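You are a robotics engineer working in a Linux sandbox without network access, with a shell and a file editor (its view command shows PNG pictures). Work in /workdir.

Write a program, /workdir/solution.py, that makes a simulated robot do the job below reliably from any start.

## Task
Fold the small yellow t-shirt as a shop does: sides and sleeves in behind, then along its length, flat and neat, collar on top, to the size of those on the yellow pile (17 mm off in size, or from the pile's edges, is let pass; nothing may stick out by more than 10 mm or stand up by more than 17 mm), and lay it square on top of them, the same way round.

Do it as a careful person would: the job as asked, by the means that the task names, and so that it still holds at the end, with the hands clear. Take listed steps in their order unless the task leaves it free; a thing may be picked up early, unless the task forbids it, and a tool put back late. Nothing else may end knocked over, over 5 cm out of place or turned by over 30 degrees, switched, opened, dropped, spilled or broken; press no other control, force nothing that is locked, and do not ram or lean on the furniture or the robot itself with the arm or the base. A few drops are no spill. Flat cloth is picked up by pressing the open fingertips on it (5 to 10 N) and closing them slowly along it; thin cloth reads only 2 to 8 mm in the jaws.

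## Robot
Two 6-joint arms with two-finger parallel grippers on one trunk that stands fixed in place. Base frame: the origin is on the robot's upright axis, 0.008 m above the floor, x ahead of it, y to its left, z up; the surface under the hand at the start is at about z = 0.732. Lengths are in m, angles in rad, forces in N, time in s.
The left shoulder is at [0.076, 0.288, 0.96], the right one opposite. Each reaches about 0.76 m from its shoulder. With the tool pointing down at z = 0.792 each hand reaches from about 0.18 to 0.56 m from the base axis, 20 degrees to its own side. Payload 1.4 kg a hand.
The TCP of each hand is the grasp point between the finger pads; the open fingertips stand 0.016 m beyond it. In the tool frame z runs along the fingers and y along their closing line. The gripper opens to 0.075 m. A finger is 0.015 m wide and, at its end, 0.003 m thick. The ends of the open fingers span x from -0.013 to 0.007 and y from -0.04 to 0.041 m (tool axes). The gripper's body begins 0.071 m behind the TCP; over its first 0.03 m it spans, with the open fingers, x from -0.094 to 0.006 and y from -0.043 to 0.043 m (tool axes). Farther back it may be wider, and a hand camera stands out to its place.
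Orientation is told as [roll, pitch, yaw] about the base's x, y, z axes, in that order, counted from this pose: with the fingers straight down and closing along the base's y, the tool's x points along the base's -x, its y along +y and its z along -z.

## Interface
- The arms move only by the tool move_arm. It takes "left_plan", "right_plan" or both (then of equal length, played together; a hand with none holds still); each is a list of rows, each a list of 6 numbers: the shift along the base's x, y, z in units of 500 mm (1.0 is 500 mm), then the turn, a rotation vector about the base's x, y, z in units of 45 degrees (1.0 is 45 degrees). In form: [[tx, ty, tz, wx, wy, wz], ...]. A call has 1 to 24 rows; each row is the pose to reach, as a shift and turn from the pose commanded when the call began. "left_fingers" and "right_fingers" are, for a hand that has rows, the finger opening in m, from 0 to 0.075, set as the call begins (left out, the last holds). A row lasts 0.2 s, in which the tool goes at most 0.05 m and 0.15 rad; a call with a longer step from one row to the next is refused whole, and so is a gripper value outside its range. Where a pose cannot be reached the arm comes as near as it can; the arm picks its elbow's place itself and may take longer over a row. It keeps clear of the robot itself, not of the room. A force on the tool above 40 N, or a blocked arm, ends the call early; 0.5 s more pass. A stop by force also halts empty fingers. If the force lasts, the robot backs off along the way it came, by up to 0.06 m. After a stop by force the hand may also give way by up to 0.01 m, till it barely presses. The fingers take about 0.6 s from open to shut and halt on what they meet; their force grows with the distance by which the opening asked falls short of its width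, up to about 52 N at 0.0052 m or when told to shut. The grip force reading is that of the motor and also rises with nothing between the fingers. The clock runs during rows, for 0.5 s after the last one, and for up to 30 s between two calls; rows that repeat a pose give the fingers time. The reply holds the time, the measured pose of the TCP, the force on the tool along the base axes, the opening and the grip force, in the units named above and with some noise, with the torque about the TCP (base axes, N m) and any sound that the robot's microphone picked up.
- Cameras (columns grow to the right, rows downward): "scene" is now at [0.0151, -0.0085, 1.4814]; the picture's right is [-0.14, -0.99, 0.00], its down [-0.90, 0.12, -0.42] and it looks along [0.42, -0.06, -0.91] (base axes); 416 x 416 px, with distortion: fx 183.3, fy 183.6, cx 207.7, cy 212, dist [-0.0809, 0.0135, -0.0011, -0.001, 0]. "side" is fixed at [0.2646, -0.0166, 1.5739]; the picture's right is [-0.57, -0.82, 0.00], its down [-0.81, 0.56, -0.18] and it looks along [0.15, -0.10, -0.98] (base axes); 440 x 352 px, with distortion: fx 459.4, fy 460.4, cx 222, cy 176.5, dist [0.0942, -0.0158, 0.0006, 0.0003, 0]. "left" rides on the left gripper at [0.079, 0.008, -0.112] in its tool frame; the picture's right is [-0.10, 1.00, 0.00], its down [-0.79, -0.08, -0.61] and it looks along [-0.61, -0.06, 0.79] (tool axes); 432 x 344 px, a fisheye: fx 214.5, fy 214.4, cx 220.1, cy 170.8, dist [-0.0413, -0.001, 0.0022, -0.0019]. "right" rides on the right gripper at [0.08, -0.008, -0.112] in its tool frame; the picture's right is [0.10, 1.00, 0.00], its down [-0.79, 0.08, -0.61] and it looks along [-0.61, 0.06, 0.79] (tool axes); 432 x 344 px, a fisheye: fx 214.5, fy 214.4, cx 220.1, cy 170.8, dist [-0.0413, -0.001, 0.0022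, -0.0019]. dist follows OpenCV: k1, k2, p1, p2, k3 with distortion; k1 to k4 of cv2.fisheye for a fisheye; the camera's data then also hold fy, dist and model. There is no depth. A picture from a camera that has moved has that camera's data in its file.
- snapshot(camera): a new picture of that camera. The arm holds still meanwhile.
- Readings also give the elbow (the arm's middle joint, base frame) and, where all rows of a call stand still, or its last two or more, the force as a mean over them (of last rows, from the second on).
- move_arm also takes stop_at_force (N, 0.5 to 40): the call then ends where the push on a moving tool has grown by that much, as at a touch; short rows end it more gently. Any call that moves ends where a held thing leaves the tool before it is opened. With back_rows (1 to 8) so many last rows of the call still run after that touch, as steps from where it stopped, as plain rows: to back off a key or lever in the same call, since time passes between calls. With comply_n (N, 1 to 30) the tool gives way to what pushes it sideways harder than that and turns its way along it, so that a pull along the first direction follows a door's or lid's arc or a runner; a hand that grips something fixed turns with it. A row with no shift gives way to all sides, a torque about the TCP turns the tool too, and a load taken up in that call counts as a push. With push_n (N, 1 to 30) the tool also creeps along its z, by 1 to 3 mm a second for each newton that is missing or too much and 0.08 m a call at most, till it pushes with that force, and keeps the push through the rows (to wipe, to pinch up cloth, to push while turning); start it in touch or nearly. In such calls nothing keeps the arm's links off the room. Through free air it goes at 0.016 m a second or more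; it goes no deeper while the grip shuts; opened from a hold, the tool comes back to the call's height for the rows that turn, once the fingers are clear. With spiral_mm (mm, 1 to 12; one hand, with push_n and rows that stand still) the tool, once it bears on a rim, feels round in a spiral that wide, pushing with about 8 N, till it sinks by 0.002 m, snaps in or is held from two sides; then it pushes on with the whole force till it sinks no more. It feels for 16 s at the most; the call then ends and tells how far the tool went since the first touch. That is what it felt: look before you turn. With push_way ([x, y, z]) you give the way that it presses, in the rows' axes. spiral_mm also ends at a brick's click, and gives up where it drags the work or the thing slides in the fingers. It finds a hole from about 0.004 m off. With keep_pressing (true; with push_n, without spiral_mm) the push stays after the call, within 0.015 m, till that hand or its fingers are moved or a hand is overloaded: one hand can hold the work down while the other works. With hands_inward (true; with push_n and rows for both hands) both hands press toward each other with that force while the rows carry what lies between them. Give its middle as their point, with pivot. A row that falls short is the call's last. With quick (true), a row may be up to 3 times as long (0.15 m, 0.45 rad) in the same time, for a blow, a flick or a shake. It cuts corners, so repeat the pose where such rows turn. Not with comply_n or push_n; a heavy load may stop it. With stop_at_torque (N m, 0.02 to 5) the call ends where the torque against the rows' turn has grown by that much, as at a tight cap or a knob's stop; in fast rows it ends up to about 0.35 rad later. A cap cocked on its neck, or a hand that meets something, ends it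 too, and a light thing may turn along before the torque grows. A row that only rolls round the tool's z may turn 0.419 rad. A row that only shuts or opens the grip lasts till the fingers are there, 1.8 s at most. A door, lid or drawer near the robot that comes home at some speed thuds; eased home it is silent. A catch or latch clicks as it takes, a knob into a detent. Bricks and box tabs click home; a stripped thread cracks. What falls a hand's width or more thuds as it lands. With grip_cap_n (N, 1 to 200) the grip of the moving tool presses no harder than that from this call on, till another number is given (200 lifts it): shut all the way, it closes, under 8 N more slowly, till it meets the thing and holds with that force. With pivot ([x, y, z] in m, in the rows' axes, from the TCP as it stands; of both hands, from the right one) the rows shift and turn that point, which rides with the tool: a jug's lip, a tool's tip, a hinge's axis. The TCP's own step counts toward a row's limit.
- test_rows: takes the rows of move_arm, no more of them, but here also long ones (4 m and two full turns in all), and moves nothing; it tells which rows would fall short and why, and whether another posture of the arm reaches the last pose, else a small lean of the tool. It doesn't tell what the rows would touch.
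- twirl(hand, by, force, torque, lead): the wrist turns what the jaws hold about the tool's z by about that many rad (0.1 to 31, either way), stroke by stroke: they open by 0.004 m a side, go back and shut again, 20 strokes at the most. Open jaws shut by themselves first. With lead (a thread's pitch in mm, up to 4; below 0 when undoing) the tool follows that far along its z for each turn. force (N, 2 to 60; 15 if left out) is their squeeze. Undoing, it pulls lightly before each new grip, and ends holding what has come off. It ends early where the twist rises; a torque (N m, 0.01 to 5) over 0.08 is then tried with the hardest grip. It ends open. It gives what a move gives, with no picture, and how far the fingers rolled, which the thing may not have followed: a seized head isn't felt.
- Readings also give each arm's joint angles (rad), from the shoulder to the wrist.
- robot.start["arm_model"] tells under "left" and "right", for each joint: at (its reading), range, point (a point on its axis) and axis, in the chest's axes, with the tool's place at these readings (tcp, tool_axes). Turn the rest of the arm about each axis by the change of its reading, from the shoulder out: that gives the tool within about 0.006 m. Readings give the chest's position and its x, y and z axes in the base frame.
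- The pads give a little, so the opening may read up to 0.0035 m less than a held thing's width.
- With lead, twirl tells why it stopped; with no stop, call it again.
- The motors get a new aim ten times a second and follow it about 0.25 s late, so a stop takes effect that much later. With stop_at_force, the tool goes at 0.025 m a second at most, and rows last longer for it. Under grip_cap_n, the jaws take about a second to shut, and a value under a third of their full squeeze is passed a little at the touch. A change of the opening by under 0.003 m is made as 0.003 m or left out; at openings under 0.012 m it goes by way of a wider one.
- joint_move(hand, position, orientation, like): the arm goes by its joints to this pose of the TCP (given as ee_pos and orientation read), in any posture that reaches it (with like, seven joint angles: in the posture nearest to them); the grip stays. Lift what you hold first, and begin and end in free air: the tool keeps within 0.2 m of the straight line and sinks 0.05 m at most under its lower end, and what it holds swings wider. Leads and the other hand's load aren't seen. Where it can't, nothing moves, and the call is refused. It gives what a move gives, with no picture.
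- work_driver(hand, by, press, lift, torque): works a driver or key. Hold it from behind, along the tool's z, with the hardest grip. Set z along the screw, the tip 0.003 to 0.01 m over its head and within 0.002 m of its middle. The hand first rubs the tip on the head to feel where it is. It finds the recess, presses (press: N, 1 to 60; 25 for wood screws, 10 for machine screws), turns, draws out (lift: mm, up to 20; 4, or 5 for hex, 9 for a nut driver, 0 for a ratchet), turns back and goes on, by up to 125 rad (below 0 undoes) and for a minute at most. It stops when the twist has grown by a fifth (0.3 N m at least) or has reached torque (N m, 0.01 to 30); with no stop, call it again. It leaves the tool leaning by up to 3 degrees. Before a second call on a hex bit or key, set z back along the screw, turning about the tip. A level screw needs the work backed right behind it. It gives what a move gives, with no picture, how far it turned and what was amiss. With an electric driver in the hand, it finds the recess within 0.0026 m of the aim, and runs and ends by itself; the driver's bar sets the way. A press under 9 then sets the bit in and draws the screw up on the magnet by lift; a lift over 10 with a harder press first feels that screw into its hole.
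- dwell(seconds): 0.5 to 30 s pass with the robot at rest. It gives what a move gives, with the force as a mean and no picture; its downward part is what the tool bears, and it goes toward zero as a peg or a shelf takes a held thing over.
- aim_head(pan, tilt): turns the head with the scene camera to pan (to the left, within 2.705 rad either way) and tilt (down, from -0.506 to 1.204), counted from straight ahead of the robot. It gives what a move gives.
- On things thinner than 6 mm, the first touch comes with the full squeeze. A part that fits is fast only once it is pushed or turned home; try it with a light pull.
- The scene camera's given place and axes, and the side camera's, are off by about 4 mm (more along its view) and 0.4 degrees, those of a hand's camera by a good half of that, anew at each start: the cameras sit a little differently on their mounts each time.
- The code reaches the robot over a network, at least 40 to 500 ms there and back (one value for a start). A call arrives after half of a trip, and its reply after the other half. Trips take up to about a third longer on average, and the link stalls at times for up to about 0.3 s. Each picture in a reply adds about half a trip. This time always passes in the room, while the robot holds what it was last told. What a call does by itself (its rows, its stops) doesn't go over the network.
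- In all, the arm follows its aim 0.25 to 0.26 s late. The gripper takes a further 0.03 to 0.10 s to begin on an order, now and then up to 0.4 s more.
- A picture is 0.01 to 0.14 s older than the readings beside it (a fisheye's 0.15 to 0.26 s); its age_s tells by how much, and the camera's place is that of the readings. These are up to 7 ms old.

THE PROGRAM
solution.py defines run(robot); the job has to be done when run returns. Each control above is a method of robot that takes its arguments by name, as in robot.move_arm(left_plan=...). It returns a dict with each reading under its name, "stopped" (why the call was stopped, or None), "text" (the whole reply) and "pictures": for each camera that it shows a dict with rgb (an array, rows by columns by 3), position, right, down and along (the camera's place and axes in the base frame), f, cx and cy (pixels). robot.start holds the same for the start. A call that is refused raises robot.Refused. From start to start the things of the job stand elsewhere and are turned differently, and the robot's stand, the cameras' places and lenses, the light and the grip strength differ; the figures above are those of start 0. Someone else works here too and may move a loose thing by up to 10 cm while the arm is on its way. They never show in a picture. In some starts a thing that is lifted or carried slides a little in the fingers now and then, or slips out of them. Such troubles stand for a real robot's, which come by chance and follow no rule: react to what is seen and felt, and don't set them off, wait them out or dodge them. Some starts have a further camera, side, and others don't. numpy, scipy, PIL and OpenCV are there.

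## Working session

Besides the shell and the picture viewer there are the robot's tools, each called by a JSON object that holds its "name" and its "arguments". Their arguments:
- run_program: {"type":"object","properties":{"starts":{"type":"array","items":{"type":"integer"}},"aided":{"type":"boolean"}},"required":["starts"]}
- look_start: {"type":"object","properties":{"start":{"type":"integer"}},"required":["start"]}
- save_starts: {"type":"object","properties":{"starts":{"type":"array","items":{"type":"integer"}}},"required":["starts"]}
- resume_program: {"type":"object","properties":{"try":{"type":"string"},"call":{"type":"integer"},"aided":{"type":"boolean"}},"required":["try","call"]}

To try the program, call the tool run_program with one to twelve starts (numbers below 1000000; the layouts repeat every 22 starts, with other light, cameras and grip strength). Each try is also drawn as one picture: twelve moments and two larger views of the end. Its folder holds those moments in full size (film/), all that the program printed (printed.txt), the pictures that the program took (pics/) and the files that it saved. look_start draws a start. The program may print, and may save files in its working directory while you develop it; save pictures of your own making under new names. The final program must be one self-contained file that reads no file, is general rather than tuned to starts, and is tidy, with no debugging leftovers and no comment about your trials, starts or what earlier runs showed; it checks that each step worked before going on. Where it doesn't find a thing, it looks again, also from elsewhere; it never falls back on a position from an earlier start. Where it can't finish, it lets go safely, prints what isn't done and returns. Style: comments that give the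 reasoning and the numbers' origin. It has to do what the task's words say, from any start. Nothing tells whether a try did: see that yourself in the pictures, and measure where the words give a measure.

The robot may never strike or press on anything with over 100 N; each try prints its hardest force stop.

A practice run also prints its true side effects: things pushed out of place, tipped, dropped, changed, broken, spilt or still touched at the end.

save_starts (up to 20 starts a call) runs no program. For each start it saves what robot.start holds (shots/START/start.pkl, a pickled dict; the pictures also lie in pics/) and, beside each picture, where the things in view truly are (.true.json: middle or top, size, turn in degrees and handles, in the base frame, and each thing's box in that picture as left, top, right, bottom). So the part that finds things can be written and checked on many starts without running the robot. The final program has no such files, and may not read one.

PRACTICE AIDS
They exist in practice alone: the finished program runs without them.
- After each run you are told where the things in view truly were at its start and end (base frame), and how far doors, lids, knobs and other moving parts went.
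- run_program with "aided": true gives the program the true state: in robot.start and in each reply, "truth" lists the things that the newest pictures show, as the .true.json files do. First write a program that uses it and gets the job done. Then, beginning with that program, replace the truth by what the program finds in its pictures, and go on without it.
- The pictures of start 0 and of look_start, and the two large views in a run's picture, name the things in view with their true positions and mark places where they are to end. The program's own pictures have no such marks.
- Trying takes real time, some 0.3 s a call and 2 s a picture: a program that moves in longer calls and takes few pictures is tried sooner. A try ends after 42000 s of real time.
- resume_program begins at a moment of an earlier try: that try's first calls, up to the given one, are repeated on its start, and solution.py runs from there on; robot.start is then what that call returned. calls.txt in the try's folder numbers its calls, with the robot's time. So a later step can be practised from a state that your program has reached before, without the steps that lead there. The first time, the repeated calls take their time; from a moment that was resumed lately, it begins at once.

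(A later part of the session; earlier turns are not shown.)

```bash
cd /workdir && cat src/c_rig.py src/d_cal.py
```

```text
# ---------------------------------------------------------------------------
# Moving the arms
# ---------------------------------------------------------------------------

OPEN = 0.075
# Swung out to the sides, the arms hide neither the shirt nor the pile from the head.
PARK = {"left": np.array([1.15, 0.15, 1.65, 1.3, 0.0, 0.0]), "right": np.array([-1.45, 0.15, 1.65, 1.3, 0.0, 0.0])}
# The robot refuses poses that bring a hand near the beam that carries its arms. Fitted to test_rows'
# answers, to 5 mm: the beam's middle and half sizes, and the hand as balls (tool x, y, z, radius)
# for the camera, the motor, the two finger roots and the two fingertips.
BEAM_MIDDLE, BEAM_HALF = np.array([0.0, 0.0, 0.824]), np.array([0.147, 0.424, 0.033])
HAND_BALLS = np.array([[0.085, 0.0, -0.12, 0.03], [-0.08, 0.0, -0.072, 0.06],
                       [-0.005, 0.028, -0.061, 0.033], [-0.005, -0.028, -0.061, 0.033],
                       [-0.004, 0.016, -0.006, 0.031], [-0.004, -0.016, -0.006, 0.031]])


def aim(yaw, pitch=0.0, lean=0.0):
    """Tool axes with the camera behind and the jaws closing across the heading yaw.

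    pitch swings the fingers from straight down toward that heading, lean toward its left.
    """
    return rot_z(yaw) @ rot_x(lean) @ rot_y(-pitch) @ DOWN


class Rig:
    """The robot, moved by true fingertip poses (position, tool axes)."""

    def __init__(self, robot):
        self.robot, self.reply, self.cal = robot, robot.start, Calibration()
        self.asked, self.pile = {}, None
        self.resync()

    def reading(self, hand):
        turn = Rotation.from_euler("xyz", self.reply[hand + "_orientation"]).as_matrix()
        return np.array(self.reply[hand + "_ee_pos"], float), turn @ DOWN

    def gap(self, hand):
        return self.reply[hand + "_finger_gap"]

    def resync(self, hands=HANDS):
        """Rows count from the commanded pose, which stops and pushing change; at rest in free air it is the reading."""
        self.asked.update({hand: self.reading(hand) for hand in hands})

    def tip(self, hand, commanded=False):
        tcp, axes = self.cal.true_pose(hand, *(self.asked[hand] if commanded else self.reading(hand)))
        return tcp + axes @ TIP, axes

    def look(self, camera="scene"):
        view = View(self.robot.snapshot(camera=camera)["pictures"][camera])
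        view.pose = self.cal.camera_pose(camera, view, self.reading(camera) if camera in HANDS else None)
        return view

    def face(self, point):
        """Turn the head to a point; the head is 0.74 m above the table."""
        tilt = np.arctan2(0.74, np.hypot(point[0], point[1]))
        self.reply = self.robot.aim_head(pan=float(np.arctan2(point[1], point[0])), tilt=float(min(tilt, 1.2)))

    def play(self, paths, fingers=None, **options):
        """Run lists of commanded TCP poses, 24 rows to a call. Returns why it stopped, or None."""
        count = max(map(len, paths.values()))
        for first in range(0, count, 24):
            call = dict(options)
            for hand, path in paths.items():
                rows = (path + path[-1:] * (count - len(path)))[first:first + 24]
                tcp, axes = self.asked[hand]
                call[hand + "_plan"] = [np.append((p - tcp) / 0.5, rot_vector(a @ axes.T) / (np.pi / 4)).tolist()
                                        for p, a in rows]
                if fingers is not None and first == 0:
                    call[hand + "_fingers"] = float(fingers)
            self.reply = self.robot.move_arm(**call)
            self.asked.update({hand: path[:first + 24][-1] for hand, path in paths.items()})
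            # A row that falls short also ends the call, but is told under a name of its own.
            short = [f"{key}: {value}" for key, value in self.reply.items()
                     if key != "text" and isinstance(value, str) and "short by" in value]
            if self.reply["stopped"] or short:
                self.resync(paths)
                return self.reply["stopped"] or short[0]
        return None

    def follow(self, path, step=0.02, fingers=None, rest=0, **options):
        """Lead the fingertips through a list of {hand: pose}, at most step metres to a row."""
        corners = {hand: [self.asked[hand]] + [self.cal.command(hand, *poses[hand]) for poses in path]
                   for hand in path[0]}
        rows = {hand: [] for hand in corners}
        for k in range(len(path)):
            legs = {hand: (c[k + 1][0] - c[k][0], rot_vector(c[k + 1][1] @ c[k][1].T)) for hand, c in corners.items()}
            count = 1 + int(max(max(np.linalg.norm(shift) / step, np.linalg.norm(turn) / 0.14)
                                for shift, turn in legs.values()))
            for hand, (shift, turn) in legs.items():
                tcp, axes = corners[hand][k]
                rows[hand] += [(tcp + s * shift, rot(s * turn) @ axes) for s in np.arange(1, count + 1) / count]
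        return self.play({hand: r + r[-1:] * rest for hand, r in rows.items()}, fingers, **options)

    def go(self, goals, **options):
        return self.follow([goals], **options)

    def stay(self, hands, rows=1, fingers=None, **options):
        return self.play({hand: [self.asked[hand]] * rows for hand in hands}, fingers, **options)

    def room(self, hand, tip, axes):
        """How far a pose is from the joints' limits, the beam, the table and the pile; all above 0 if it will do."""
        tcp, asked = self.cal.command(hand, tip, axes)
        beam = box_distance(tcp + HAND_BALLS[:, :3] @ asked.T - BEAM_MIDDLE, BEAM_HALF) - HAND_BALLS[:, 3]
        # Of the hand's bulk only the camera comes low.
        camera = tip + axes @ (HAND_BALLS[0, :3] - TIP)
        low = camera[2] - self.cal.table
        if self.pile:
            low = min(low, box_distance(self.pile.local(camera) + 0.05 * UP, [0.12, 0.1, 0.05]))
        return np.concatenate([inverse(hand, tcp, asked)[1] - 0.1, 10 * (beam - 0.005),
                               [10 * (low - HAND_BALLS[0, 3] - 0.015)]])

    def ease(self, hand, tip, angles, give):
        """The pose nearest to aim(*angles) that the arm can take; each angle may be off by its give."""
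        def axes(x):
            return aim(*(angles + x * give))

        x = np.zeros(3)
        if self.room(hand, tip, axes(x)).min() < 0:
            x = minimize(lambda x: x @ x, x, method="SLSQP", bounds=[(-1, 1)] * 3,
                         constraints={"type": "ineq", "fun": lambda x: self.room(hand, tip, axes(x))}).x
            if self.room(hand, tip, axes(x)).min() < -0.005:
                raise Trouble(f"the {hand} hand can't reach {tip.round(2)}")
        return tip, axes(x)

    def swing(self, goals, fingers=None):
        """Go through free air to these joint angles, evenly in all joints, so that no limit is met on the way."""
        starts = {hand: inverse(hand, *self.asked[hand])[0] for hand in goals}
        for count in range(1, 80):
            paths = {hand: [forward(hand, q)[1:] for q in np.linspace(starts[hand], goal, count + 1)]
                     for hand, goal in goals.items()}
            if all(np.linalg.norm(b[0] - a[0]) < 0.045 and np.linalg.norm(rot_vector(b[1] @ a[1].T)) < 0.14
                   for path in paths.values() for a, b in zip(path, path[1:])):
                break
        stopped = self.play({hand: path[1:] + path[-1:] for hand, path in paths.items()}, fingers)
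        if stopped:
            raise Trouble("an arm was stopped on its way: " + stopped)

    def travel(self, goals, fingers=None):
        self.swing({hand: inverse(hand, *self.cal.command(hand, *pose))[0] for hand, pose in goals.items()}, fingers)

    def park(self, hands=HANDS):
        away = [hand for hand in hands if np.linalg.norm(self.asked[hand][0] - forward(hand, PARK[hand])[1]) > 0.02]
        if away:
            self.swing({hand: PARK[hand] for hand in away})


# ---------------------------------------------------------------------------
# Finding the shirt and the pile
# ---------------------------------------------------------------------------

# Where the head looks for things, in this order: ahead, then to both sides.
GLANCES = [(0.45, 0.0), (0.4, -0.3), (0.4, 0.3), (0.2, -0.5), (0.2, 0.5)]
# Swing from the shirt's bearing, reach, height, pitch, lean and roll: spread over the poses of the work.
CALIBRATION_POSES = [(0.2, 0.40, 0.20, 0.15, 0.0, 0.0), (0.4, 0.52, 0.11, 0.45, 0.1, 0.6),
                     (0.3, 0.33, 0.11, 0.1, -0.3, 1.1), (0.0, 0.42, 0.10, 0.1, 0.2, 0.2),
                     (0.0, 0.58, 0.12, 0.55, 0.1, -0.4), (-0.45, 0.47, 0.11, 0.1, 0.1, -1.1),
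                     (-0.3, 0.30, 0.11, 0.45, 0.2, -1.0), (0.1, 0.26, 0.15, 0.4, -0.1, 0.0)]
# How far yaw, pitch and lean may be off: at a pinch the two fingertips must stay level.
LEVEL, LOOSE, FREE = np.array([0.4, 0.6, 0.05]), np.array([0.6, 0.6, 0.5]), np.array([0.5, 0.8, 1.3])


def first_plan(planner, options):
    """The plan for the first option that the arms can carry out."""
    trouble = Trouble("there is no room to work in")
    for option in options:
        try:
            return planner(option)
        except Trouble as why:
            trouble = why
    raise trouble


def find_flat_shirt(rig):
    for glance in GLANCES:
        rig.face(glance)
        view = rig.look()
        guess = search(view, PATTERN, Frame(0.2, 0.0, rig.cal.table, 0.0), CLOTH_EDGE, 0.7, np.pi, 0.008)
        shirt, share = fit_outline(view, PATTERN, guess, CLOTH_EDGE)
        if share > 0.5:
            return shirt, view
    raise Trouble("no flat yellow shirt was found")


def calibrate(rig):
    """Find the flat shirt and use it to calibrate the cameras and arms. Returns its frame."""
    def shoot(camera):
        view = rig.look(camera)
        reading = rig.reading(camera) if camera in HANDS else None
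        edges = cal.match(view, shirt)
        if edges is not None:
            shots.append((camera, view, reading, edges))
            if reading:
                cal.note_fingertips(camera, view, reading)
        return view

    for _ in range(3):
        cal = rig.cal = Calibration()
        shirt = find_flat_shirt(rig)[0]
        middle, shots = shirt.at(0.23, 0.0), []
        for aside in (-0.45, 0.25, -0.1):
            rig.face(middle + [0.0, aside, 0.0])
            before = shoot("scene")
        for hand in HANDS:
            side = SIDE[hand]
            for k, (swing, reach, height, pitch, lean, roll) in enumerate(CALIBRATION_POSES):
                arm = Frame(*shoulder(hand)[:2], cal.table, bearing(hand, middle) + side * swing)
                axes = aim(arm.yaw, pitch, side * lean) @ rot_z(side * roll)
                # A pose too close to the beam is taken farther out, or not at all.
                tips = [tip for tip in arm.at(reach + np.array([0.0, 0.04, 0.08]), 0.0, height)
                        if rig.room(hand, tip, axes).min() > -0.05]
                if tips:
                    rig.travel({hand: (tips[0], axes)})
                    shoot(hand)
                if k == 0:      # the first pose is high; the low ones need the arm's worst error known
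                    shirt = cal.solve(shots, shirt)[0]
            rig.park([hand])
        shirt, misfit = cal.solve(shots, shirt)
        cameras = [shot[0] for shot in shots]
        if misfit < 1.0 and min(map(cameras.count, HANDS)) >= 4 and not disturbed(before, rig.look(), cal.table):
            return shirt
    raise Trouble("the cameras and arms could not be calibrated")


def look_from_above(rig, thing):
    """A hand camera's picture from straight over a folded shirt, which shows its outline and not its sides."""
    def plan(option):
        hand, heading = option
        # So placed, the camera has the shirt's width just between the fingers and the picture's rim.
        spot = Frame(*thing.origin, wrap(2 * thing.yaw) / 2)
        return {hand: rig.ease(hand, spot.at(0.04, 0.02 * heading, 0.215),
                               (spot.yaw + heading * np.pi / 2, -0.03, -0.4 * heading), FREE)}

    hands = by_nearness(thing.origin)
    goal = first_plan(plan, [(hand, heading * SIDE[hand]) for hand in hands for heading in (1, -1)])
    rig.travel(goal, fingers=OPEN)
    return rig.look(*goal)


def fit_pile(view, guess):
    """The top shirt's frame and the share of its outline seen. Its size in the picture tells its height."""
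    fits = [fit_outline(view, FOLDED, search(view, FOLDED, guess.moved(0, 0, turn), 0.0, 0.12, 0.8, 0.004), 0.0,
                        (16, 8, 4), height_known=False) for turn in np.arange(4) * np.pi / 2]
    return max(fits, key=lambda fit: fit[1])


def find_pile(rig):
    """Find the pile with the head, near where it was if that is known, and measure it from above."""
    tries = [(rig.pile.origin, 0.12)] if rig.pile else []
    for spot, span in tries + [(glance, 0.4) for glance in GLANCES[1:]]:
        rig.face(spot)
        # From the head the pile's top and sides are one patch, which is centred at about half its height.
        guess = search(rig.look(), FOLDED, Frame(*spot[:2], rig.cal.table, 0.0), 0.02, span, np.pi / 2, 0.008)
        guess = guess.moved(0, 0, w=0.04)
        try:
            pile, share = fit_pile(look_from_above(rig, guess), guess)
        except Trouble:
            continue
        finally:
            rig.park()
        if share > 0.78 and 0.015 < pile.origin[2] - rig.cal.table < 0.1:
            rig.pile = pile
            return
    raise Trouble("the yellow pile was not found")
```

```bash
cd /workdir && cat src/e_hand.py src/f_fold.py
```

```text
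# ---------------------------------------------------------------------------
# Handling cloth
# ---------------------------------------------------------------------------

TRIES = 4
PRESS = {"push_n": 5, "push_way": [0, 0, -1]}       # with the joints' friction that makes 7 to 10 N
SHOVE = {"push_n": 4, "push_way": [0, 0, -1]}
SHOVE_LAG = 0.008
SHOVE_SPREAD = 0.006


def holding(rig, hands):
    """Two layers of this cloth read 1.5 mm in the jaws, empty jaws 0."""
    return all(rig.gap(hand) > 0.0008 for hand in hands)


def rise(rig, goals, **options):
    """Lift the hands after they have pressed, which has left their commanded poses unknown."""
    rig.resync(goals)
    rig.go(goals, step=0.015, **options)
    rig.resync(goals)


def approach(rig, view, over, opening):
    """Bring the hands over the cloth; False if things no longer lie as in the picture that was planned on."""
    rig.travel(over, fingers=opening)
    if disturbed(view, rig.look(), rig.cal.table):
        print("Something has been moved; looking again.")
        rig.park()
        return False
    return True


def pinch(rig, view, over, down, lifted, opening):
    """Press the open fingertips on the cloth, close them and lift it a little. False: no hold, arms parked."""
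    if not approach(rig, view, over, opening):
        return False
    rig.go(down)
    rig.stay(down, 5, **PRESS)
    rig.stay(down, 3, fingers=0.0, **PRESS)
    if holding(rig, down):
        rise(rig, lifted)
        if holding(rig, down):
            return True
    print("A pinch missed; looking again.")
    rig.resync(down)
    rig.stay(down, fingers=opening)
    rise(rig, over)
    rig.park()
    return False


def plan_shove(rig, start, goal, spots):
    """Poses that slide cloth from one frame to another under fingertips at spots {hand: (u, v, heading, pitch)}."""
    shift, turn = (goal.origin - start.origin) * [1, 1, 0], goal.yaw - start.yaw
    shift = shift + SHOVE_LAG * unit(shift) * (len(spots) > 1)

    def poses(s, height, give):
        frame = Frame(*(start.origin + s * shift), start.yaw + s * turn)
        return {hand: rig.ease(hand, frame.at(u, v + np.sign(v) * SHOVE_SPREAD * (s > 0), height), (frame.yaw + heading, pitch, 0.0), give)
                for hand, (u, v, heading, pitch) in spots.items()}

    exact = np.array([0.02, 0.7, 0.02])
    path = [poses(s, 0.015, exact) for s in np.linspace(0, 1, 4 + int(abs(turn) / 0.12))]
    return [poses(0, 0.08, LOOSE)] + path + [poses(1, 0.08, LOOSE)]


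def plan_two_hand_shove(rig, start, goal, us, v):
    """Both hands lean in from the sides, so that they fit next to each other."""
    return first_plan(lambda u: plan_shove(rig, start, goal, {
        hand: (u, SIDE[hand] * v, -SIDE[hand] * np.pi / 2, 0.65) for hand in HANDS}), us)


def shove(rig, view, plan):
    """Cloth grips the fingertips and itself better than the table, so under a light press it slides as one piece."""
    if approach(rig, view, plan[0], OPEN):
        rig.go(plan[1])
        rig.stay(plan[1], 7, **SHOVE)
        rig.follow(plan[2:-1], step=0.015, rest=1, **SHOVE)
        rise(rig, plan[-1])
        rig.park()


# ---------------------------------------------------------------------------
# Folding
# ---------------------------------------------------------------------------

WIDTH, LENGTH = 0.181, 0.219
SLEEVE_SLANT = 0.55
CUFF = np.array([0.311, 0.245])
SP = dict(op=0.04, line=0.0945, du=0.012, um=0.012, k=0.5, hend=0.016, a1=0.15, sweep=0.04, op2=0.022, step=0.045, rho1=0.5, zs=0.0)
CP = dict(op=0.044, inset=0.021, h0=1.0, h1=2.0, k=0.45, hend=0.03, a1=0.2, sweep=0.03, op2=0.022, draw=0.11, allow=0.03)


def cuff_point(depth):
    return CUFF + depth * np.array([np.sin(SLEEVE_SLANT), -np.cos(SLEEVE_SLANT)])


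def sleeve_pose(rig, hand, shirt, side, place, height, s, give):
    heading = shirt.yaw + side * (SLEEVE_SLANT - (SLEEVE_SLANT + SP["rho1"]) * s)
    return {hand: rig.ease(hand, shirt.at(place[0], side * place[1], height),
                           (heading, 0.45 + 0.1 * s, side * SP["a1"] * s), give)}


def plan_sleeve(rig, hand, shirt, side, line, floor):
    grip, held = cuff_point(SP["op"] / 2 - 0.004), cuff_point(SP["op"] - 0.004)
    radius, low = held[1] - line, floor + SP["hend"]

    def pose(*where):
        return sleeve_pose(rig, hand, shirt, side, *where)

    take = [pose(grip, 0.07, 0, FREE), pose(grip, 0.008, 0, LEVEL), pose(grip, 0.022, 0, LOOSE)]
    arc = []
    for s in np.linspace(0.15, 1, 14):
        over = (1 - np.cos(np.pi * s)) / 2
        end = held + [SP["du"] * over + SP["um"] * np.interp(over, [0.4, 0.88, 1], [0, 1, 0]), -2 * radius * over]
        arc.append(pose(end, SP["k"] * 0.125 * np.sin(np.pi * s) + low * s, s, LOOSE))
    off = end - SP["sweep"] * np.array([np.sin(SP["rho1"]), np.cos(SP["rho1"])])
    return take, arc, [pose(off, low + SP["zs"], 1, LOOSE), pose(off, low + 0.03, 1, LOOSE), pose(end, low + 0.08, 1, FREE)]


def fold_side(rig, view, shirt, outline, side, line, floor):
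    """Carry one cuff over the back, which takes that side along. False if nothing was picked up."""
    hands = by_nearness([0, side])
    take, arc, leave = first_plan(lambda hand: plan_sleeve(rig, hand, shirt, side, line, floor), hands)
    hand, = take[0]
    if not pinch(rig, view, *take, SP["op"]):
        return False
    moved, share = fit_outline(rig.look(), outline, shirt, CLOTH_EDGE)
    NOTE("pinched", side, hand, round(rig.gap(hand) * 1e3, 1), (shirt.local(moved.at(0.33, side * 0.21))[:2] - [0.33, side * 0.21]) * 1e3, np.degrees(moved.yaw - shirt.yaw), share * 100, moved.local(rig.tip(hand)[0]) * 1e3)
    _, arc, leave = first_plan(lambda frame: plan_sleeve(rig, hand, frame, side, line, floor), [moved, shirt])
    rig.follow(arc, step=SP["step"], **({"quick": True} if SP["step"] > 0.05 else {}))
    if not holding(rig, [hand]):
        print("The cuff slipped out.")
    rig.stay([hand], fingers=SP["op2"])
    rig.follow(leave[:2], step=0.012)
    rig.go(leave[2], step=0.03)
    rig.park()
    return moved


def within_reach(rig, shirt):
    try:
        for side in (-1, 1):
            first_plan(lambda hand: plan_sleeve(rig, hand, shirt.moved(0.012, 0.0), side, SP["line"], 0.0), by_nearness([0, side]))
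        return True
    except Trouble:
        return False


def fold_sides(rig):
    for _ in range(TRIES + 2):
        shirt, view = find_flat_shirt(rig)
        TAG("side", shirt)
        if not within_reach(rig, shirt):
            goal = shirt.moved(*(0.06 * unit(shirt.local(np.array([0.2, 0.0, 0.0]))[:2])))
            shove(rig, view, plan_two_hand_shove(rig, shirt, goal, (0.08, 0.12), 0.11))
            continue
        moved = fold_side(rig, view, shirt, PATTERN, -1, SP["line"], 0.0)
        if moved:
            break
    else:
        raise Trouble("the right sleeve could not be picked up")
    shirt = moved
    half = np.vstack([PATTERN[:13], STRIP[-2:]])
    for _ in range(TRIES):
        view = rig.look()
        shirt, share = fit_outline(view, PATTERN[:13], search(view, half, shirt, CLOTH_EDGE), CLOTH_EDGE)
        TAG("side2", shirt)
        edge = view.trace(shirt, (0.41, -0.09), (0.01, -0.09), CLOTH_EDGE)
        NOTE("edge", -1e3 * np.interp([0.02, 0.12, 0.22, 0.32, 0.40], *edge[::-1].T), share * 100, moved.local(shirt.at(0.33, 0))[:2] * 1e3)
        outline = np.vstack([PATTERN[:13], edge[::6], [(-0.002, edge[-1, 1])]])
        moved = fold_side(rig, view, shirt, outline, 1, SP["line"], 0.006)
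        if moved:
            return moved
    raise Trouble("the left sleeve could not be picked up")


def find_strip(rig, guess):
    """The shirt with both sides folded in, in a frame that puts its neck where the pattern has it."""
    TAG("strip", guess)
    view = rig.look()
    strip = Piece(view, search(view, STRIP, guess, 0.008), 0.0, 0.445, 0.008)
    neck = strip.far[abs(strip.far[:, 1]) < 0.022, 0]
    if len(neck) < 3:
        raise Trouble("the collar can't be made out")
    strip = Piece(view, strip.frame.moved(np.median(neck) - NECK - 0.001, 0.0), 0.0, 0.445, 0.008)
    NOTE("strip", strip.widths * 1e3, *[SIDE[h] * 1e3 * np.interp([0.02, 0.12, 0.22, 0.32, 0.40], *strip.sides[h][::int(SIDE[h])].T) for h in HANDS], guess.local(strip.frame.at(0.42, 0))[:2] * 1e3)
    return strip


def shoulder_poses(rig, strip, us, v, height, s, give):
    heading = CP["h0"] + (CP["h1"] - CP["h0"]) * min(1.0, 2 * s)
    return {hand: rig.ease(hand, strip.at(u, SIDE[hand] * v, height),
                           (strip.yaw - SIDE[hand] * heading, 0.65, -SIDE[hand] * CP["a1"] * s), give)
            for hand, u in zip(HANDS, us + np.zeros(2))}


def work_place(rig, strip):
    """The nearest place for the strip at which both hands reach its shoulders."""
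    def check(place):
        shoulder_poses(rig, place, 0.432 if place is not strip else 0.421, 0.07, 0.012, 0, LEVEL)
        shoulder_poses(rig, place, 0.04, 0.07, 0.03, 1, LOOSE)
        if np.min(box_distance(rig.pile.local(place.at(np.linspace(0, 0.45, 10), 0))[:, :2], 0.1)) < 0.13:
            raise Trouble("the pile lies too close to the shirt")
        return place

    shifts = [(x, y, 0.0) for x in np.arange(-0.2, 0.11, 0.01) for y in np.arange(-0.3, 0.31, 0.02)]
    places = [Frame(*(strip.origin + shift), strip.yaw) for shift in sorted(shifts, key=np.linalg.norm)]
    # Nearer than this the hem would hang over the table's edge or lie under the beam.
    places.sort(key=lambda place: round(max(0.0, 0.235 - place.origin[0]), 2))
    return first_plan(check, [strip] + [p for p in places if all(
        np.linalg.norm((p.at(0.43, 0.07 * SIDE[hand]) - shoulder(hand))[:2]) < 0.655 for hand in HANDS)])


def fold_length(rig, frame):
    """Take both shoulders and lay the collar half back over the hem half, which brings the front up."""
    for _ in range(TRIES + 2):
        strip = find_strip(rig, frame)
        frame = work_place(rig, strip.frame)
        TAG("len", strip.frame)
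        if frame is not strip.frame:
            NOTE("shove", (frame.origin - strip.frame.origin) * 1e3, frame.origin * 1e3)
            shove(rig, strip.view, plan_two_hand_shove(rig, strip.frame, frame, (0.22, 0.19, 0.16, 0.13, 0.1, 0.26), 0.066))
            continue
        v = strip.widths[1] / 2 - CP["inset"]
        edges = np.interp([v, -v], *strip.far[::-1, ::-1].T).clip(0.41, 0.445)
        grips = edges - (CP["op"] / 2 - 0.003) * np.sin(CP["h0"])
        take = [shoulder_poses(rig, frame, grips, v + 0.02, 0.07, 0, FREE),
                shoulder_poses(rig, frame, grips, v, 0.012, 0, LEVEL),
                shoulder_poses(rig, frame, grips, v, 0.03, 0.05, LOOSE)]
        if not pinch(rig, strip.view, *take, CP["op"]):
            continue
        NOTE("shoulders", edges * 1e3, [round(rig.gap(h) * 1e3, 1) for h in HANDS])
        rig.follow([shoulder_poses(rig, frame, grips + 0.01 * s, v, CP["draw"] * s, 0.25 * s, FREE) for s in (0.6, 1.0)], step=0.03)
        hem = rig.look().trace(frame, (0.06, -0.07), (0.06, 0.07), 0.006, 0.06)
        drawn = np.median(hem[:, 0])
        frame, skew = frame.moved(drawn, 0.0), (grips - grips.mean())
        start = grips.mean() + 0.01 - drawn
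        end = 2 * (0.447 - LENGTH) - CP["allow"] - (edges.mean() - 0.038)
        path = [shoulder_poses(rig, frame, start + (end - start) * np.sin(a) + skew * (1 - np.sin(a)), v,
                               CP["hend"] + (CP["draw"] - CP["hend"]) * np.cos(a), 0.25 + 0.75 * np.sin(a), FREE if a < 0.5 else LOOSE)
                for a in np.linspace(0.15, np.pi / 2, 11)]
        leave = [shoulder_poses(rig, frame, end - CP["sweep"] * np.sin(CP["h1"]), v - CP["sweep"] * np.cos(CP["h1"]), CP["hend"] + z, 1, LOOSE) for z in (0.0, 0.03)]
        rig.follow(path, step=0.045)
        TAG("cend", frame.moved(0.315, 0, np.pi))
        fold = rig.look().trace(frame, (0.2, 0.06), (0.2, -0.06), 0.014)
        NOTE("drawn", drawn * 1e3, end * 1e3, "fold", np.median(fold[:, 0]) * 1e3 if len(fold) else 0, len(fold))
        rig.stay(HANDS, fingers=CP["op2"])
        rig.follow(leave, step=0.012)
        rig.go(shoulder_poses(rig, frame, end + 0.04, v + 0.03, 0.13, 1, FREE), step=0.03)
        rig.park()
        return frame.moved(0.2 - LENGTH / 2, 0.0, np.pi)
    raise Trouble("the shoulders could not be picked up")
```

```bash
cd /workdir && cat src/g_place.py dev/hooks.py dev/v.py; cat dev/mk.sh dev/g.sh dev/last.sh dev/tops.sh; cat dev/top.py dev/ld.py
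```

```text
# ---------------------------------------------------------------------------
# Laying the folded shirt on the pile
# ---------------------------------------------------------------------------

DP = dict(a=0.3, op=0.05, out=0.008, u=0.004, vend=-0.06, zend=0.015, top=0.075, a1=0.3, op2=0.03, sweep=0.03)
BESIDE = 0.24


def measure_packet(view, guess):
    """The folded shirt, in a frame at its middle; size runs from the fold to the collar's points."""
    packet = Piece(view, search(view, FOLDED * 1.03, guess, 0.012, turn=0.7), -LENGTH / 2, LENGTH / 2, 0.012)
    if min(len(packet.near), len(packet.far)) < 8:
        raise Trouble("the folded shirt's ends can't be made out")
    near, far = np.median(packet.near[:, 0]), np.sort(packet.far[:, 0])[-2]
    length = far - near
    packet = Piece(view, packet.frame.moved((near + far) / 2, 0.0), -length / 2, length / 2, 0.012)
    packet.length = length
    NOTE("packet", length * 1e3, packet.widths * 1e3, guess.local(packet.frame.origin)[:2] * 1e3, np.degrees(wrap(packet.frame.yaw - guess.yaw)))
    return packet


def plan_twist(rig, start, goal):
    """One hand presses on the middle, its wrist rolling evenly about its rest."""
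    def plan(option):
        share, hand, turn = option
        end = Frame(*(start.origin + share * (goal.origin - start.origin)), start.yaw + turn)
        # While it turns, its corners sweep a circle that has to clear the pile.
        if abs(turn) > 0.5 and share > 0 and np.linalg.norm((end.origin - rig.pile.origin)[:2]) < 0.28:
            raise Trouble("the pile is in the way")
        heading = bearing(hand, (start.origin + end.origin) / 2) - start.yaw - turn / 2
        return end, plan_shove(rig, start, end, {hand: (0.0, 0.0, heading, 0.0)})

    turn = wrap(goal.yaw - start.yaw)
    return first_plan(plan, [(share, hand, turn * part) for part in (1.0, 0.5) for share in (1.0, 0.7, 0.4, 0.0) for hand in HANDS[::-1]])


def bring_beside_pile(rig, frame):
    for _ in range(TRIES + 2):
        TAG("turn", frame.moved(-0.22, 0))
        packet = measure_packet(rig.look(), frame)
        u, v, _ = rig.pile.local(packet.frame.origin)
        if abs(u) < 0.015 and BESIDE - 0.012 < v < BESIDE + 0.08 and abs(wrap(packet.frame.yaw - rig.pile.yaw)) < 0.09:
            return packet
        goal = Frame(*rig.pile.at(0.0, BESIDE + 0.005)[:2], rig.cal.table, rig.pile.yaw)
        frame, plan = plan_twist(rig, packet.frame, goal)
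        shove(rig, packet.view, plan)
    raise Trouble("the folded shirt could not be brought beside the pile")


def lay_on_pile(rig, frame):
    def pose(frame, v, height, lean=DP["a"], give=np.array([0.1, 0.7, 0.1])):
        return {"right": rig.ease("right", frame.at(DP["u"], v, height), (frame.yaw, 0.0, lean), give)}

    pile = rig.pile
    rig.face(pile.at(0.0, BESIDE))
    for _ in range(TRIES):
        packet = bring_beside_pile(rig, frame)
        frame = packet.frame
        TAG("packet", frame.moved(-0.22, 0))
        close = measure_packet(look_from_above(rig, frame), frame)
        v = -packet.widths.mean() / 2 + DP["op"] / 2 * np.cos(DP["a"]) - DP["out"]
        if not pinch(rig, packet.view, pose(frame, v, 0.09), pose(frame, v, 0.02), pose(frame, v, 0.03), DP["op"]):
            continue
        NOTE("side grip", round(rig.gap("right") * 1e3, 1))
        TAG("drag", pile.moved(-0.22, 0))
        e, top = DP["vend"], DP["top"]
        rig.follow([pose(pile, v, w, a) for v, w, a in ((0.14, 0.025, DP["a"]), (0.08, 0.05, DP["a"]), (0.03, 0.85 * top, DP["a1"]), (e + 0.035, top, DP["a1"]), (e + 0.012, 0.055, DP["a1"]), (e, DP["zend"], DP["a1"]))])
        rig.stay(["right"], fingers=DP["op2"])
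        rig.follow([pose(pile, e - DP["sweep"], DP["zend"], DP["a1"]), pose(pile, e - DP["sweep"], 0.08)], step=0.015)
        TAG("laid", pile.moved(-0.22, 0))
        look_from_above(rig, pile)
        rig.park()
        rig.look()
        return
    raise Trouble("the folded shirt could not be picked up")

# ---- development hooks ----
import os, time, pickle
START=int(os.getcwd().split('start')[-1].split('_')[0]) if 'start' in os.getcwd() else -1
T0=time.time()
def LOG(*a):
    with open('log.txt','a') as f: print(*a,file=f)
np.set_printoptions(suppress=True,linewidth=200)
CTX={'frame':None,'tag':'','n':0,'calls':0}
_play=Rig.play
def play(s,paths,fingers=None,**o):
    r=_play(s,paths,fingers,**o)
    F=CTX['frame']
    ex={k:v for k,v in s.reply.items() if isinstance(v,str) and k not in('text','stopped','stops so far')}
    if ex: LOG('   EXTRA',ex)
    if F is not None:
        for h in paths:
            p,R=s.reading(h)
            LOG(f"{CTX['tag']:8s} t={s.reply['t']:.1f} rt={time.time()-T0:.0f} {h[0]} tip={(F.local(s.tip(h)[0])*1e3).round(1)} lag={((p-s.asked[h][0])*1e3).round(1)} {np.degrees(rot_vector(R@s.asked[h][1].T)).round(1)} F={s.reply[h+'_ft_force']} gap={s.gap(h)*1e3:.1f} gf={s.reply[h+'_finger_force']} m={inverse(h,p,R)[1].min():.2f} {r or ''}")
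    return r
Rig.play=play
def look(s,camera='scene'):
    r=s.robot.snapshot(camera=camera); view=View(r['pictures'][camera])
    view.pose=s.cal.camera_pose(camera,view,s.reading(camera) if camera in HANDS else None) if camera!='side' else view.told
    F=CTX['frame']
    if F is not None:
        CTX['n']+=1
        pickle.dump(dict(pic=r['pictures'][camera],pose=view.pose,frame=(*F.origin,F.yaw),truth=r.get('truth'),tips={h:s.tip(h) for h in HANDS}),open(f"v{CTX['n']:02d}_{camera}_{CTX['tag']}.pkl",'wb'))
        if r.get('truth') and camera=='scene':
            for t in r['truth']:
                if 'own_corners' in t: LOG('   truth',(F.local(np.array(t['own_corners']+[t['neck']]))*1e3).round().astype(int).tolist(),'top',round((t['top_z']-F.origin[2])*1e3))
    return view
Rig.look=look
def tag(t): CTX['tag']=t
def save_state(rig,name,**kw):
    os.makedirs('/workdir/state',exist_ok=True)
    pickle.dump(dict(errors=rig.cal.errors,table=rig.cal.table,asked=rig.asked,t=rig.reply['t'],**kw),open(name+'.state','wb')); LOG('STATE',name,rig.reply['t'])
def begin(robot):
    rig=Rig(robot); rig.park(); fn=f'/workdir/state/cal_{START}.pkl'
    if os.path.exists(fn):
        d=pickle.load(open(fn,'rb')); rig.cal.errors,rig.cal.table=d['errors'],d['table']; F=Frame(*d['F']); rig.face(F.at(0.23,0)+[0,-0.1,0])
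    else:
        F=calibrate(rig); LOG('cal',F.origin,F.yaw,rig.reply['t'],time.time()-T0)
        d=dict(errors=rig.cal.errors,table=rig.cal.table,F=(*F.origin,F.yaw))
        pickle.dump(d,open('cal.state','wb'))
        try: pickle.dump(d,open(fn,'wb'))
        except OSError as e: LOG('nocache',e)
    CTX['frame']=F
    return rig,F


import glob,traceback
def fmt(x):
    if isinstance(x,np.ndarray): return '['+' '.join(str(int(round(v))) if np.isfinite(v) else 'nan' for v in x.ravel())+']'
    if isinstance(x,(float,np.floating)): return '%.1f'%x if abs(x)<30 else '%.0f'%x
    return str(x)
def NOTE(*a): LOG('RES',*map(fmt,a))
def TAG(t,F=None):
    CTX['tag']=t
    if F is not None: CTX['frame']=F
_print=print
def print(*a,**k):
    if 'file' not in k: LOG('RES SAY',*a)
    else: _print(*a,**k)
def saved_frame(run,pat,k=-1): return Frame(*pickle.load(open(sorted(glob.glob(f'/workdir/runs/{run}_start{START}/v*{pat}.pkl'))[k],'rb'))['frame'])
def resume(robot):
    rig=Rig(robot); d=pickle.load(open(f'/workdir/state/cal_{START}.pkl','rb')); rig.cal.errors,rig.cal.table=d['errors'],d['table']; return rig
def run(robot):
    for k,v in globals().get('VAR',{}).get(START,{}).items():
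        if isinstance(v,dict): globals()[k].update(v)
        else: globals()[k]=v
    try: main(robot)
    except Exception as e: LOG('RES FAIL',repr(e)[:200],'|',' '.join(l.split(',')[-1].strip()[3:]+':'+l.split(',')[1][6:] for l in traceback.format_exc().splitlines() if l.startswith('  File')))
def main(robot):
    rig,F=begin(robot); TAG('pile'); find_pile(rig); NOTE('pile',rig.pile.origin*1e3,np.degrees(rig.pile.yaw))
    lay_on_pile(rig,fold_length(rig,fold_sides(rig)))
VAR={1:dict(SP=dict(um=0.022)),
 4:dict(SP=dict(k=0.7),DP=dict(a1=0.8)),
 7:dict(SP=dict(um=0.022,du=0.006),CP=dict(draw=0.08)),
 9:dict(SP=dict(zs=-0.004,sweep=0.05),DP=dict(a1=0.8,sweep=0.02)),
 11:dict(SP=dict(op2=0.012),CP=dict(op2=0.012),DP=dict(op=0.04)),
 12:dict(SP=dict(op=0.03,sweep=0.03),CP=dict(op=0.036)),
 13:dict(SP=dict(a1=0.6),CP=dict(a1=0.6)),
 15:dict(SP=dict(um=0.03,du=0.012),CP=dict(draw=0.14))}
#!/bin/bash
cd /workdir; cat src/[a-y]_*.py dev/hooks.py "$@" > solution.py; python3 -c "import solution"
#!/bin/bash
r=${RUN:-$(ls /workdir/runs | tail -1 | cut -c1-3)}
for d in $(ls -d /workdir/runs/${r}_start* | sort -V); do grep -E "$1" $d/log.txt | cut -c1-${2:-160} | sed "s/^/${d##*start} /"; done
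#!/bin/bash
# last.sh PATTERN [N] : of the newest run, each start's last (or Nth) view matching PATTERN
r=${RUN:-$(ls /workdir/runs | tail -1 | cut -c1-3)}
for d in $(ls -d /workdir/runs/${r}_start* | sort -V); do if [ -z "$2" ]; then ls $d/v*$1*.pkl 2>/dev/null | tail -1; else ls $d/v*$1*.pkl 2>/dev/null | sed -n "$2p"; fi; done
#!/bin/bash
r=${RUN:-$(ls /workdir/runs | tail -1 | cut -c1-3)}
for d in $(ls -d /workdir/runs/${r}_start* | sort -V); do echo ${d##*start} tops $(grep -o "] top [0-9]*" $d/log.txt | cut -c7- | tr '\n' ' '); done
"""top.py files... : any saved views as pictures from above in their frames, with the nominal 189x229 box"""
import sys,pickle,os
from PIL import Image,ImageDraw
exec(open('/workdir/src/a_geom.py').read()); exec(open('/workdir/src/b_vision.py').read())
rows=[[]]
for f in sys.argv[1:]:
    if f=='/': rows.append([]); continue
    d=pickle.load(open(f,'rb')); v=View(d['pic']); v.pose=d['pose']; F=Frame(*d['frame']); strip='_park' in f or 'strip' in f
    W=int(os.environ.get('W',200)); r=0.26/W; H=int((0.5 if strip else 0.3)/r); z=0.008 if strip else 0.0 if 'pile' in f else 0.016
    uv=v.project(F.at(0.22-(np.arange(H)[:,None]-H/2)*r,-(np.arange(W)-W/2)*r,z)).astype(np.float32)
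    a=cv2.remap(d['pic']['rgb'],uv[...,0],uv[...,1],cv2.INTER_CUBIC); a=(a*(205/np.percentile(a[...,0],90))).clip(0,255).astype(np.uint8)
    im=Image.fromarray(a); D=ImageDraw.Draw(im); D.text((3,3),f.split('start')[-1][:-4],fill=(255,0,255)); l=0.226 if strip else 0.1145
    for sx in(-1,1):
        for sy in(-1,1): x,y=W/2+sx*0.0945/r,H/2+sy*l/r; D.line([(x-sx*14,y),(x,y),(x,y-sy*14)],fill=(0,0,255))
    rows[-1].append(im)
M=Image.new('RGB',(W*max(map(len,rows)),sum(r[0].height for r in rows if r))); y=0
for r in rows:
    for k,i in enumerate(r): M.paste(i,(k*W,y))
    y+=r[0].height if r else 0
M.save('/tmp/a.png')
import sys,pickle,os,glob
from PIL import Image,ImageDraw
for f in sorted(glob.glob('/workdir/src/[a-y]_*.py')): exec(open(f).read())
np.set_printoptions(suppress=True,linewidth=200)
def ld(pat,k=-1):
    d=pickle.load(open(sorted(glob.glob('/workdir/runs/'+pat))[k],'rb')); v=View(d['pic']); v.pose=d['pose']; return v,Frame(*d['frame']),d
```

```bash
cd /workdir && dev/g.sh 'RES' 170 | grep -v 'RES pile' | head -150
```

```text
0 RES pinched -1 right 3.0 [-5 -18] -2.3 73 [317 -215 14]
0 RES edge [97 105 81 87 91] 56 [327 -2]
0 RES SAY Something has been moved; looking again.
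0 RES FAIL AttributeError("'bool' object has no attribute 'local'") | run:1123 main:1127 fold_sides:891
1 RES pinched -1 left 3.1 [2 -22] -1.8 58 [311 -206 10]
1 RES edge [66 71 71 71 72] 55 [327 -2]
1 RES pinched 1 left 2.6 [-2 16] 2.6 71 [315 217 14]
1 RES strip [149 164] [74 112 70 79 91] [69 78 81 80 76] [412 8]
1 RES shove [-90 -100 0] [191 17 726]
1 RES strip [130 170] [82 114 75 79 85] [64 68 77 81 82] [416 -1]
1 RES shove [-10 0 0] [181 -5 726]
1 RES strip [139 167] [65 111 76 80 84] [74 73 77 81 83] [419 -6]
1 RES shoulders [434 442] [5.5, 2.9]
1 RES drawn 78 26.0 fold 187 26
1 RES FAIL Trouble("the folded shirt's ends can't be made out") | run:1123 main:1127 lay_on_pile:1033 bring_beside_pile:1016 measure_packet:989
4 RES pinched -1 right 3.2 [-8 -15] -2.4 74 [320 -218 15]
4 RES edge [90 118 86 87 93] 48 [329 -1]
4 RES pinched 1 left 3.2 [-5 12] 2.7 40 [321 221 16]
4 RES strip [203 175] [99 122 92 89 89] [119 106 81 87 93] [408 3]
4 RES SAY A pinch missed; looking again.
4 RES strip [188 175] [79 109 89 89 85] [79 123 95 87 88] [427 -5]
4 RES shoulders [429 435] [6.8, 2.0]
4 RES drawn 63 32 fold 204 26
4 RES packet 219 [201 252] [-5 12] 7.4
4 RES SAY Something has been moved; looking again.
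4 RES packet 228 [203 217] [23 138] 14.5
4 RES SAY Something has been moved; looking again.
4 RES FAIL Trouble("the shirt's folded sides can't be made out") | run:1123 main:1127 lay_on_pile:1033 bring_beside_pile:1016 measure_packet:992 __init__:318
6 RES pinched -1 right 3.0 [-5 -12] -1.8 70 [320 -221 14]
6 RES edge [75 81 83 87 93] 57 [329 -1]
6 RES pinched 1 left 3.0 [-9 12] 2.4 64 [322 222 15]
6 RES strip [157 180] [79 83 83 88 93] [74 83 86 87 88] [416 1]
6 RES shove [-20 -80 0] [221 -51 730]
6 RES strip [164 180] [65 85 82 88 94] [75 84 88 87 87] [417 -3]
6 RES shoulders [438 436] [1.9, 2.7]
6 RES drawn 64 27.0 fold 203 25
6 RES packet 220 [186 203] [-5 4] -2.1
6 RES packet 222 [183 200] [2 -4] 17.9
6 RES packet 224 [182 201] [-7 7] 0.4
6 RES packet 220 [188 205] [-1 3] 0.3
6 RES side grip 3.5
7 RES pinched -1 right 3.2 [-6 -15] -2.1 80 [319 -220 13]
7 RES edge [100 104 81 85 91] 56 [328 -3]
7 RES pinched 1 left 3.2 [-2 14] 2.2 67 [315 219 16]
7 RES strip [155 182] [92 120 83 87 92] [93 103 84 88 91] [410 5]
7 RES shove [10 -160 0] [239 -39 737]
7 RES SAY Something has been moved; looking again.
7 RES strip [154 182] [90 120 83 87 92] [93 103 84 87 90] [419 160]
7 RES shove [10 -160 0] [239 -40 737]
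7 RES SAY Something has been moved; looking again.
7 RES strip [154 182] [94 120 83 87 93] [92 103 84 87 91] [419 161]
7 RES shove [10 -160 0] [239 -40 737]
7 RES SAY Something has been moved; looking again.
7 RES strip [154 182] [92 120 83 87 92] [93 102 83 88 91] [419 160]
7 RES shove [10 -160 0] [239 -40 737]
7 RES SAY Something has been moved; looking again.
7 RES strip [154 182] [93 119 83 87 93] [92 102 83 88 91] [419 161]
7 RES shove [10 -160 0] [239 -40 737]
7 RES SAY Something has been moved; looking again.
7 RES strip [154 182] [91 120 83 87 93] [93 102 84 88 91] [419 160]
7 RES shove [10 -160 0] [240 -40 737]
7 RES SAY Something has been moved; looking again.
7 RES FAIL Trouble('the shoulders could not be picked up') | run:1123 main:1127 fold_length:974
9 RES pinched -1 right 3.0 [-13 -17] -3.0 62 [326 -218 16]
9 RES edge [105 94 81 86 91] 57 [331 -1]
9 RES pinched 1 left 3.0 [-11 14] 2.9 56 [326 219 16]
9 RES strip [159 181] [102 107 84 88 91] [96 94 85 89 90] [418 2]
9 RES shoulders [436 436] [2.8, 3.0]
9 RES drawn 61 28.1 fold 197 26
9 RES packet 213 [171 211] [-3 -1] -3.3
9 RES packet 208 [160 229] [-3 -3] -7.8
9 RES packet 211 [161 226] [-6 2] -2.2
9 RES packet 215 [172 209] [-1 1] 1.8
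9 RES side grip 6.2
10 RES pinched -1 right 2.8 [0 -7] -0.4 68 [313 -225 12]
10 RES edge [83 86 92 95 100] 52 [330 -1]
10 RES pinched 1 left 3.1 [-11 14] 2.9 58 [326 218 19]
10 RES strip [156 191] [90 120 86 90 96] [76 82 88 91 94] [416 -3]
10 RES shove [-20 -120 0] [206 -118 733]
10 RES SAY Something has been moved; looking again.
10 RES strip [155 192] [91 119 86 91 96] [77 82 89 91 95] [495 96]
10 RES shove [-20 -120 0] [206 -118 733]
10 RES SAY Something has been moved; looking again.
10 RES strip [154 192] [92 120 86 92 96] [76 82 89 91 94] [495 95]
10 RES shove [-20 -120 0] [206 -118 733]
10 RES SAY Something has been moved; looking again.
10 RES strip [156 191] [85 120 85 91 96] [77 82 89 91 94] [495 95]
10 RES shove [-10 -120 0] [216 -118 733]
10 RES SAY Something has been moved; looking again.
10 RES strip [155 191] [90 120 85 92 96] [76 82 89 91 94] [487 100]
10 RES shove [-20 -120 0] [206 -118 733]
10 RES SAY Something has been moved; looking again.
10 RES strip [154 192] [89 121 86 92 96] [76 81 89 90 94] [496 95]
10 RES shove [-20 -120 0] [206 -118 733]
10 RES SAY Something has been moved; looking again.
10 RES FAIL Trouble('the shoulders could not be picked up') | run:1123 main:1127 fold_length:974
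11 RES pinched -1 right 3.2 [-5 -13] -1.8 77 [318 -220 16]
11 RES edge [101 100 82 85 90] 57 [328 -2]
11 RES pinched 1 left 3.2 [-1 14] 2.2 56 [313 221 15]
11 RES strip [200 162] [65 102 79 82 90] [94 118 89 85 81] [410 -4]
11 RES shoulders [441 439] [1.9, 3.5]
11 RES drawn 68 24.2 fold 202 26
11 RES packet 220 [190 224] [-3 -4] -7.4
11 RES packet 212 [186 214] [3 1] 9.2
11 RES FAIL Trouble("the folded shirt's ends can't be made out") | run:1123 main:1127 lay_on_pile:1033 bring_beside_pile:1016 measure_packet:989
12 RES SAY Something has been moved; looking again.
12 RES SAY Something has been moved; looking again.
12 RES pinched -1 right 1.9 [-3 -7] -1.0 84 [315 -230 16]
12 RES edge [83 84 86 89 96] 56 [328 -1]
12 RES pinched 1 left 2.7 [-2 8] 1.6 73 [314 229 15]
12 RES strip [158 188] [78 84 85 90 96] [79 82 87 91 94] [412 2]
12 RES shoulders [435 433] [2.6, 2.1]
12 RES drawn 63 29.6 fold 205 26
12 RES packet 221 [192 203] [-7 -4] 0.5
12 RES packet 214 [199 197] [10 1] 7.6
12 RES SAY Something has been moved; looking again.
12 RES packet 215 [199 196] [36 69] 7.2
12 RES SAY Something has been moved; looking again.
12 RES packet 214 [199 197] [37 69] 7.4
12 RES SAY Something has been moved; looking again.
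12 RES packet 216 [199 197] [36 69] 7.2
12 RES SAY Something has been moved; looking again.
12 RES packet 214 [199 197] [36 69] 7.3
12 RES SAY Something has been moved; looking again.
12 RES FAIL Trouble('the folded shirt could not be brought beside the pile') | run:1123 main:1127 lay_on_pile:1033 bring_beside_pile:1023
13 RES pinched -1 right 3.1 [-6 -13] -2.1 81 [320 -220 16]
13 RES edge [91 92 93 92 96] 57 [327 -2]
13 RES pinched 1 left 2.6 [4 15] 1.4 65 [310 218 13]
13 RES strip [189 193] [91 96 98 96 90] [100 94 93 97 105] [398 -29]
13 RES shove [-30 180 0] [233 208 744]
13 RES strip [196 196] [91 99 101 98 94] [105 99 95 99 107] [420 2]
13 RES SAY A pinch missed; looking again.
13 RES strip [198 195] [97 99 99 97 93] [98 98 98 98 98] [432 -6]
13 RES shove [-10 40 0] [238 251 744]
13 RES strip [198 198] [92 100 101 98 93] [109 101 96 99 102] [422 4]
13 RES shoulders [427 430] [2.2, 3.1]
13 RES drawn 55 35 fold 200 12
13 RES packet 219 [204 208] [1 1] -0.8
13 RES packet 218 [207 223] [0 22] -4.8
13 RES packet 220 [200 218] [-10 -5] 1.0
13 RES packet 217 [197 214] [-3 4] 0.2
13 RES side grip 4.2
15 RES pinched -1 right 3.2 [-5 -12] -1.7 83 [318 -220 14]
15 RES edge [72 117 70 85 94] 56 [327 -2]
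15 RES SAY Something has been moved; looking again.
15 RES FAIL AttributeError("'bool' object has no attribute 'local'") | run:1123 main:1127 fold_sides:891
20 RES SAY Something has been moved; looking again.
20 RES SAY Something has been moved; looking again.
20 RES SAY Something has been moved; looking again.
20 RES SAY Something has been moved; looking again.
```

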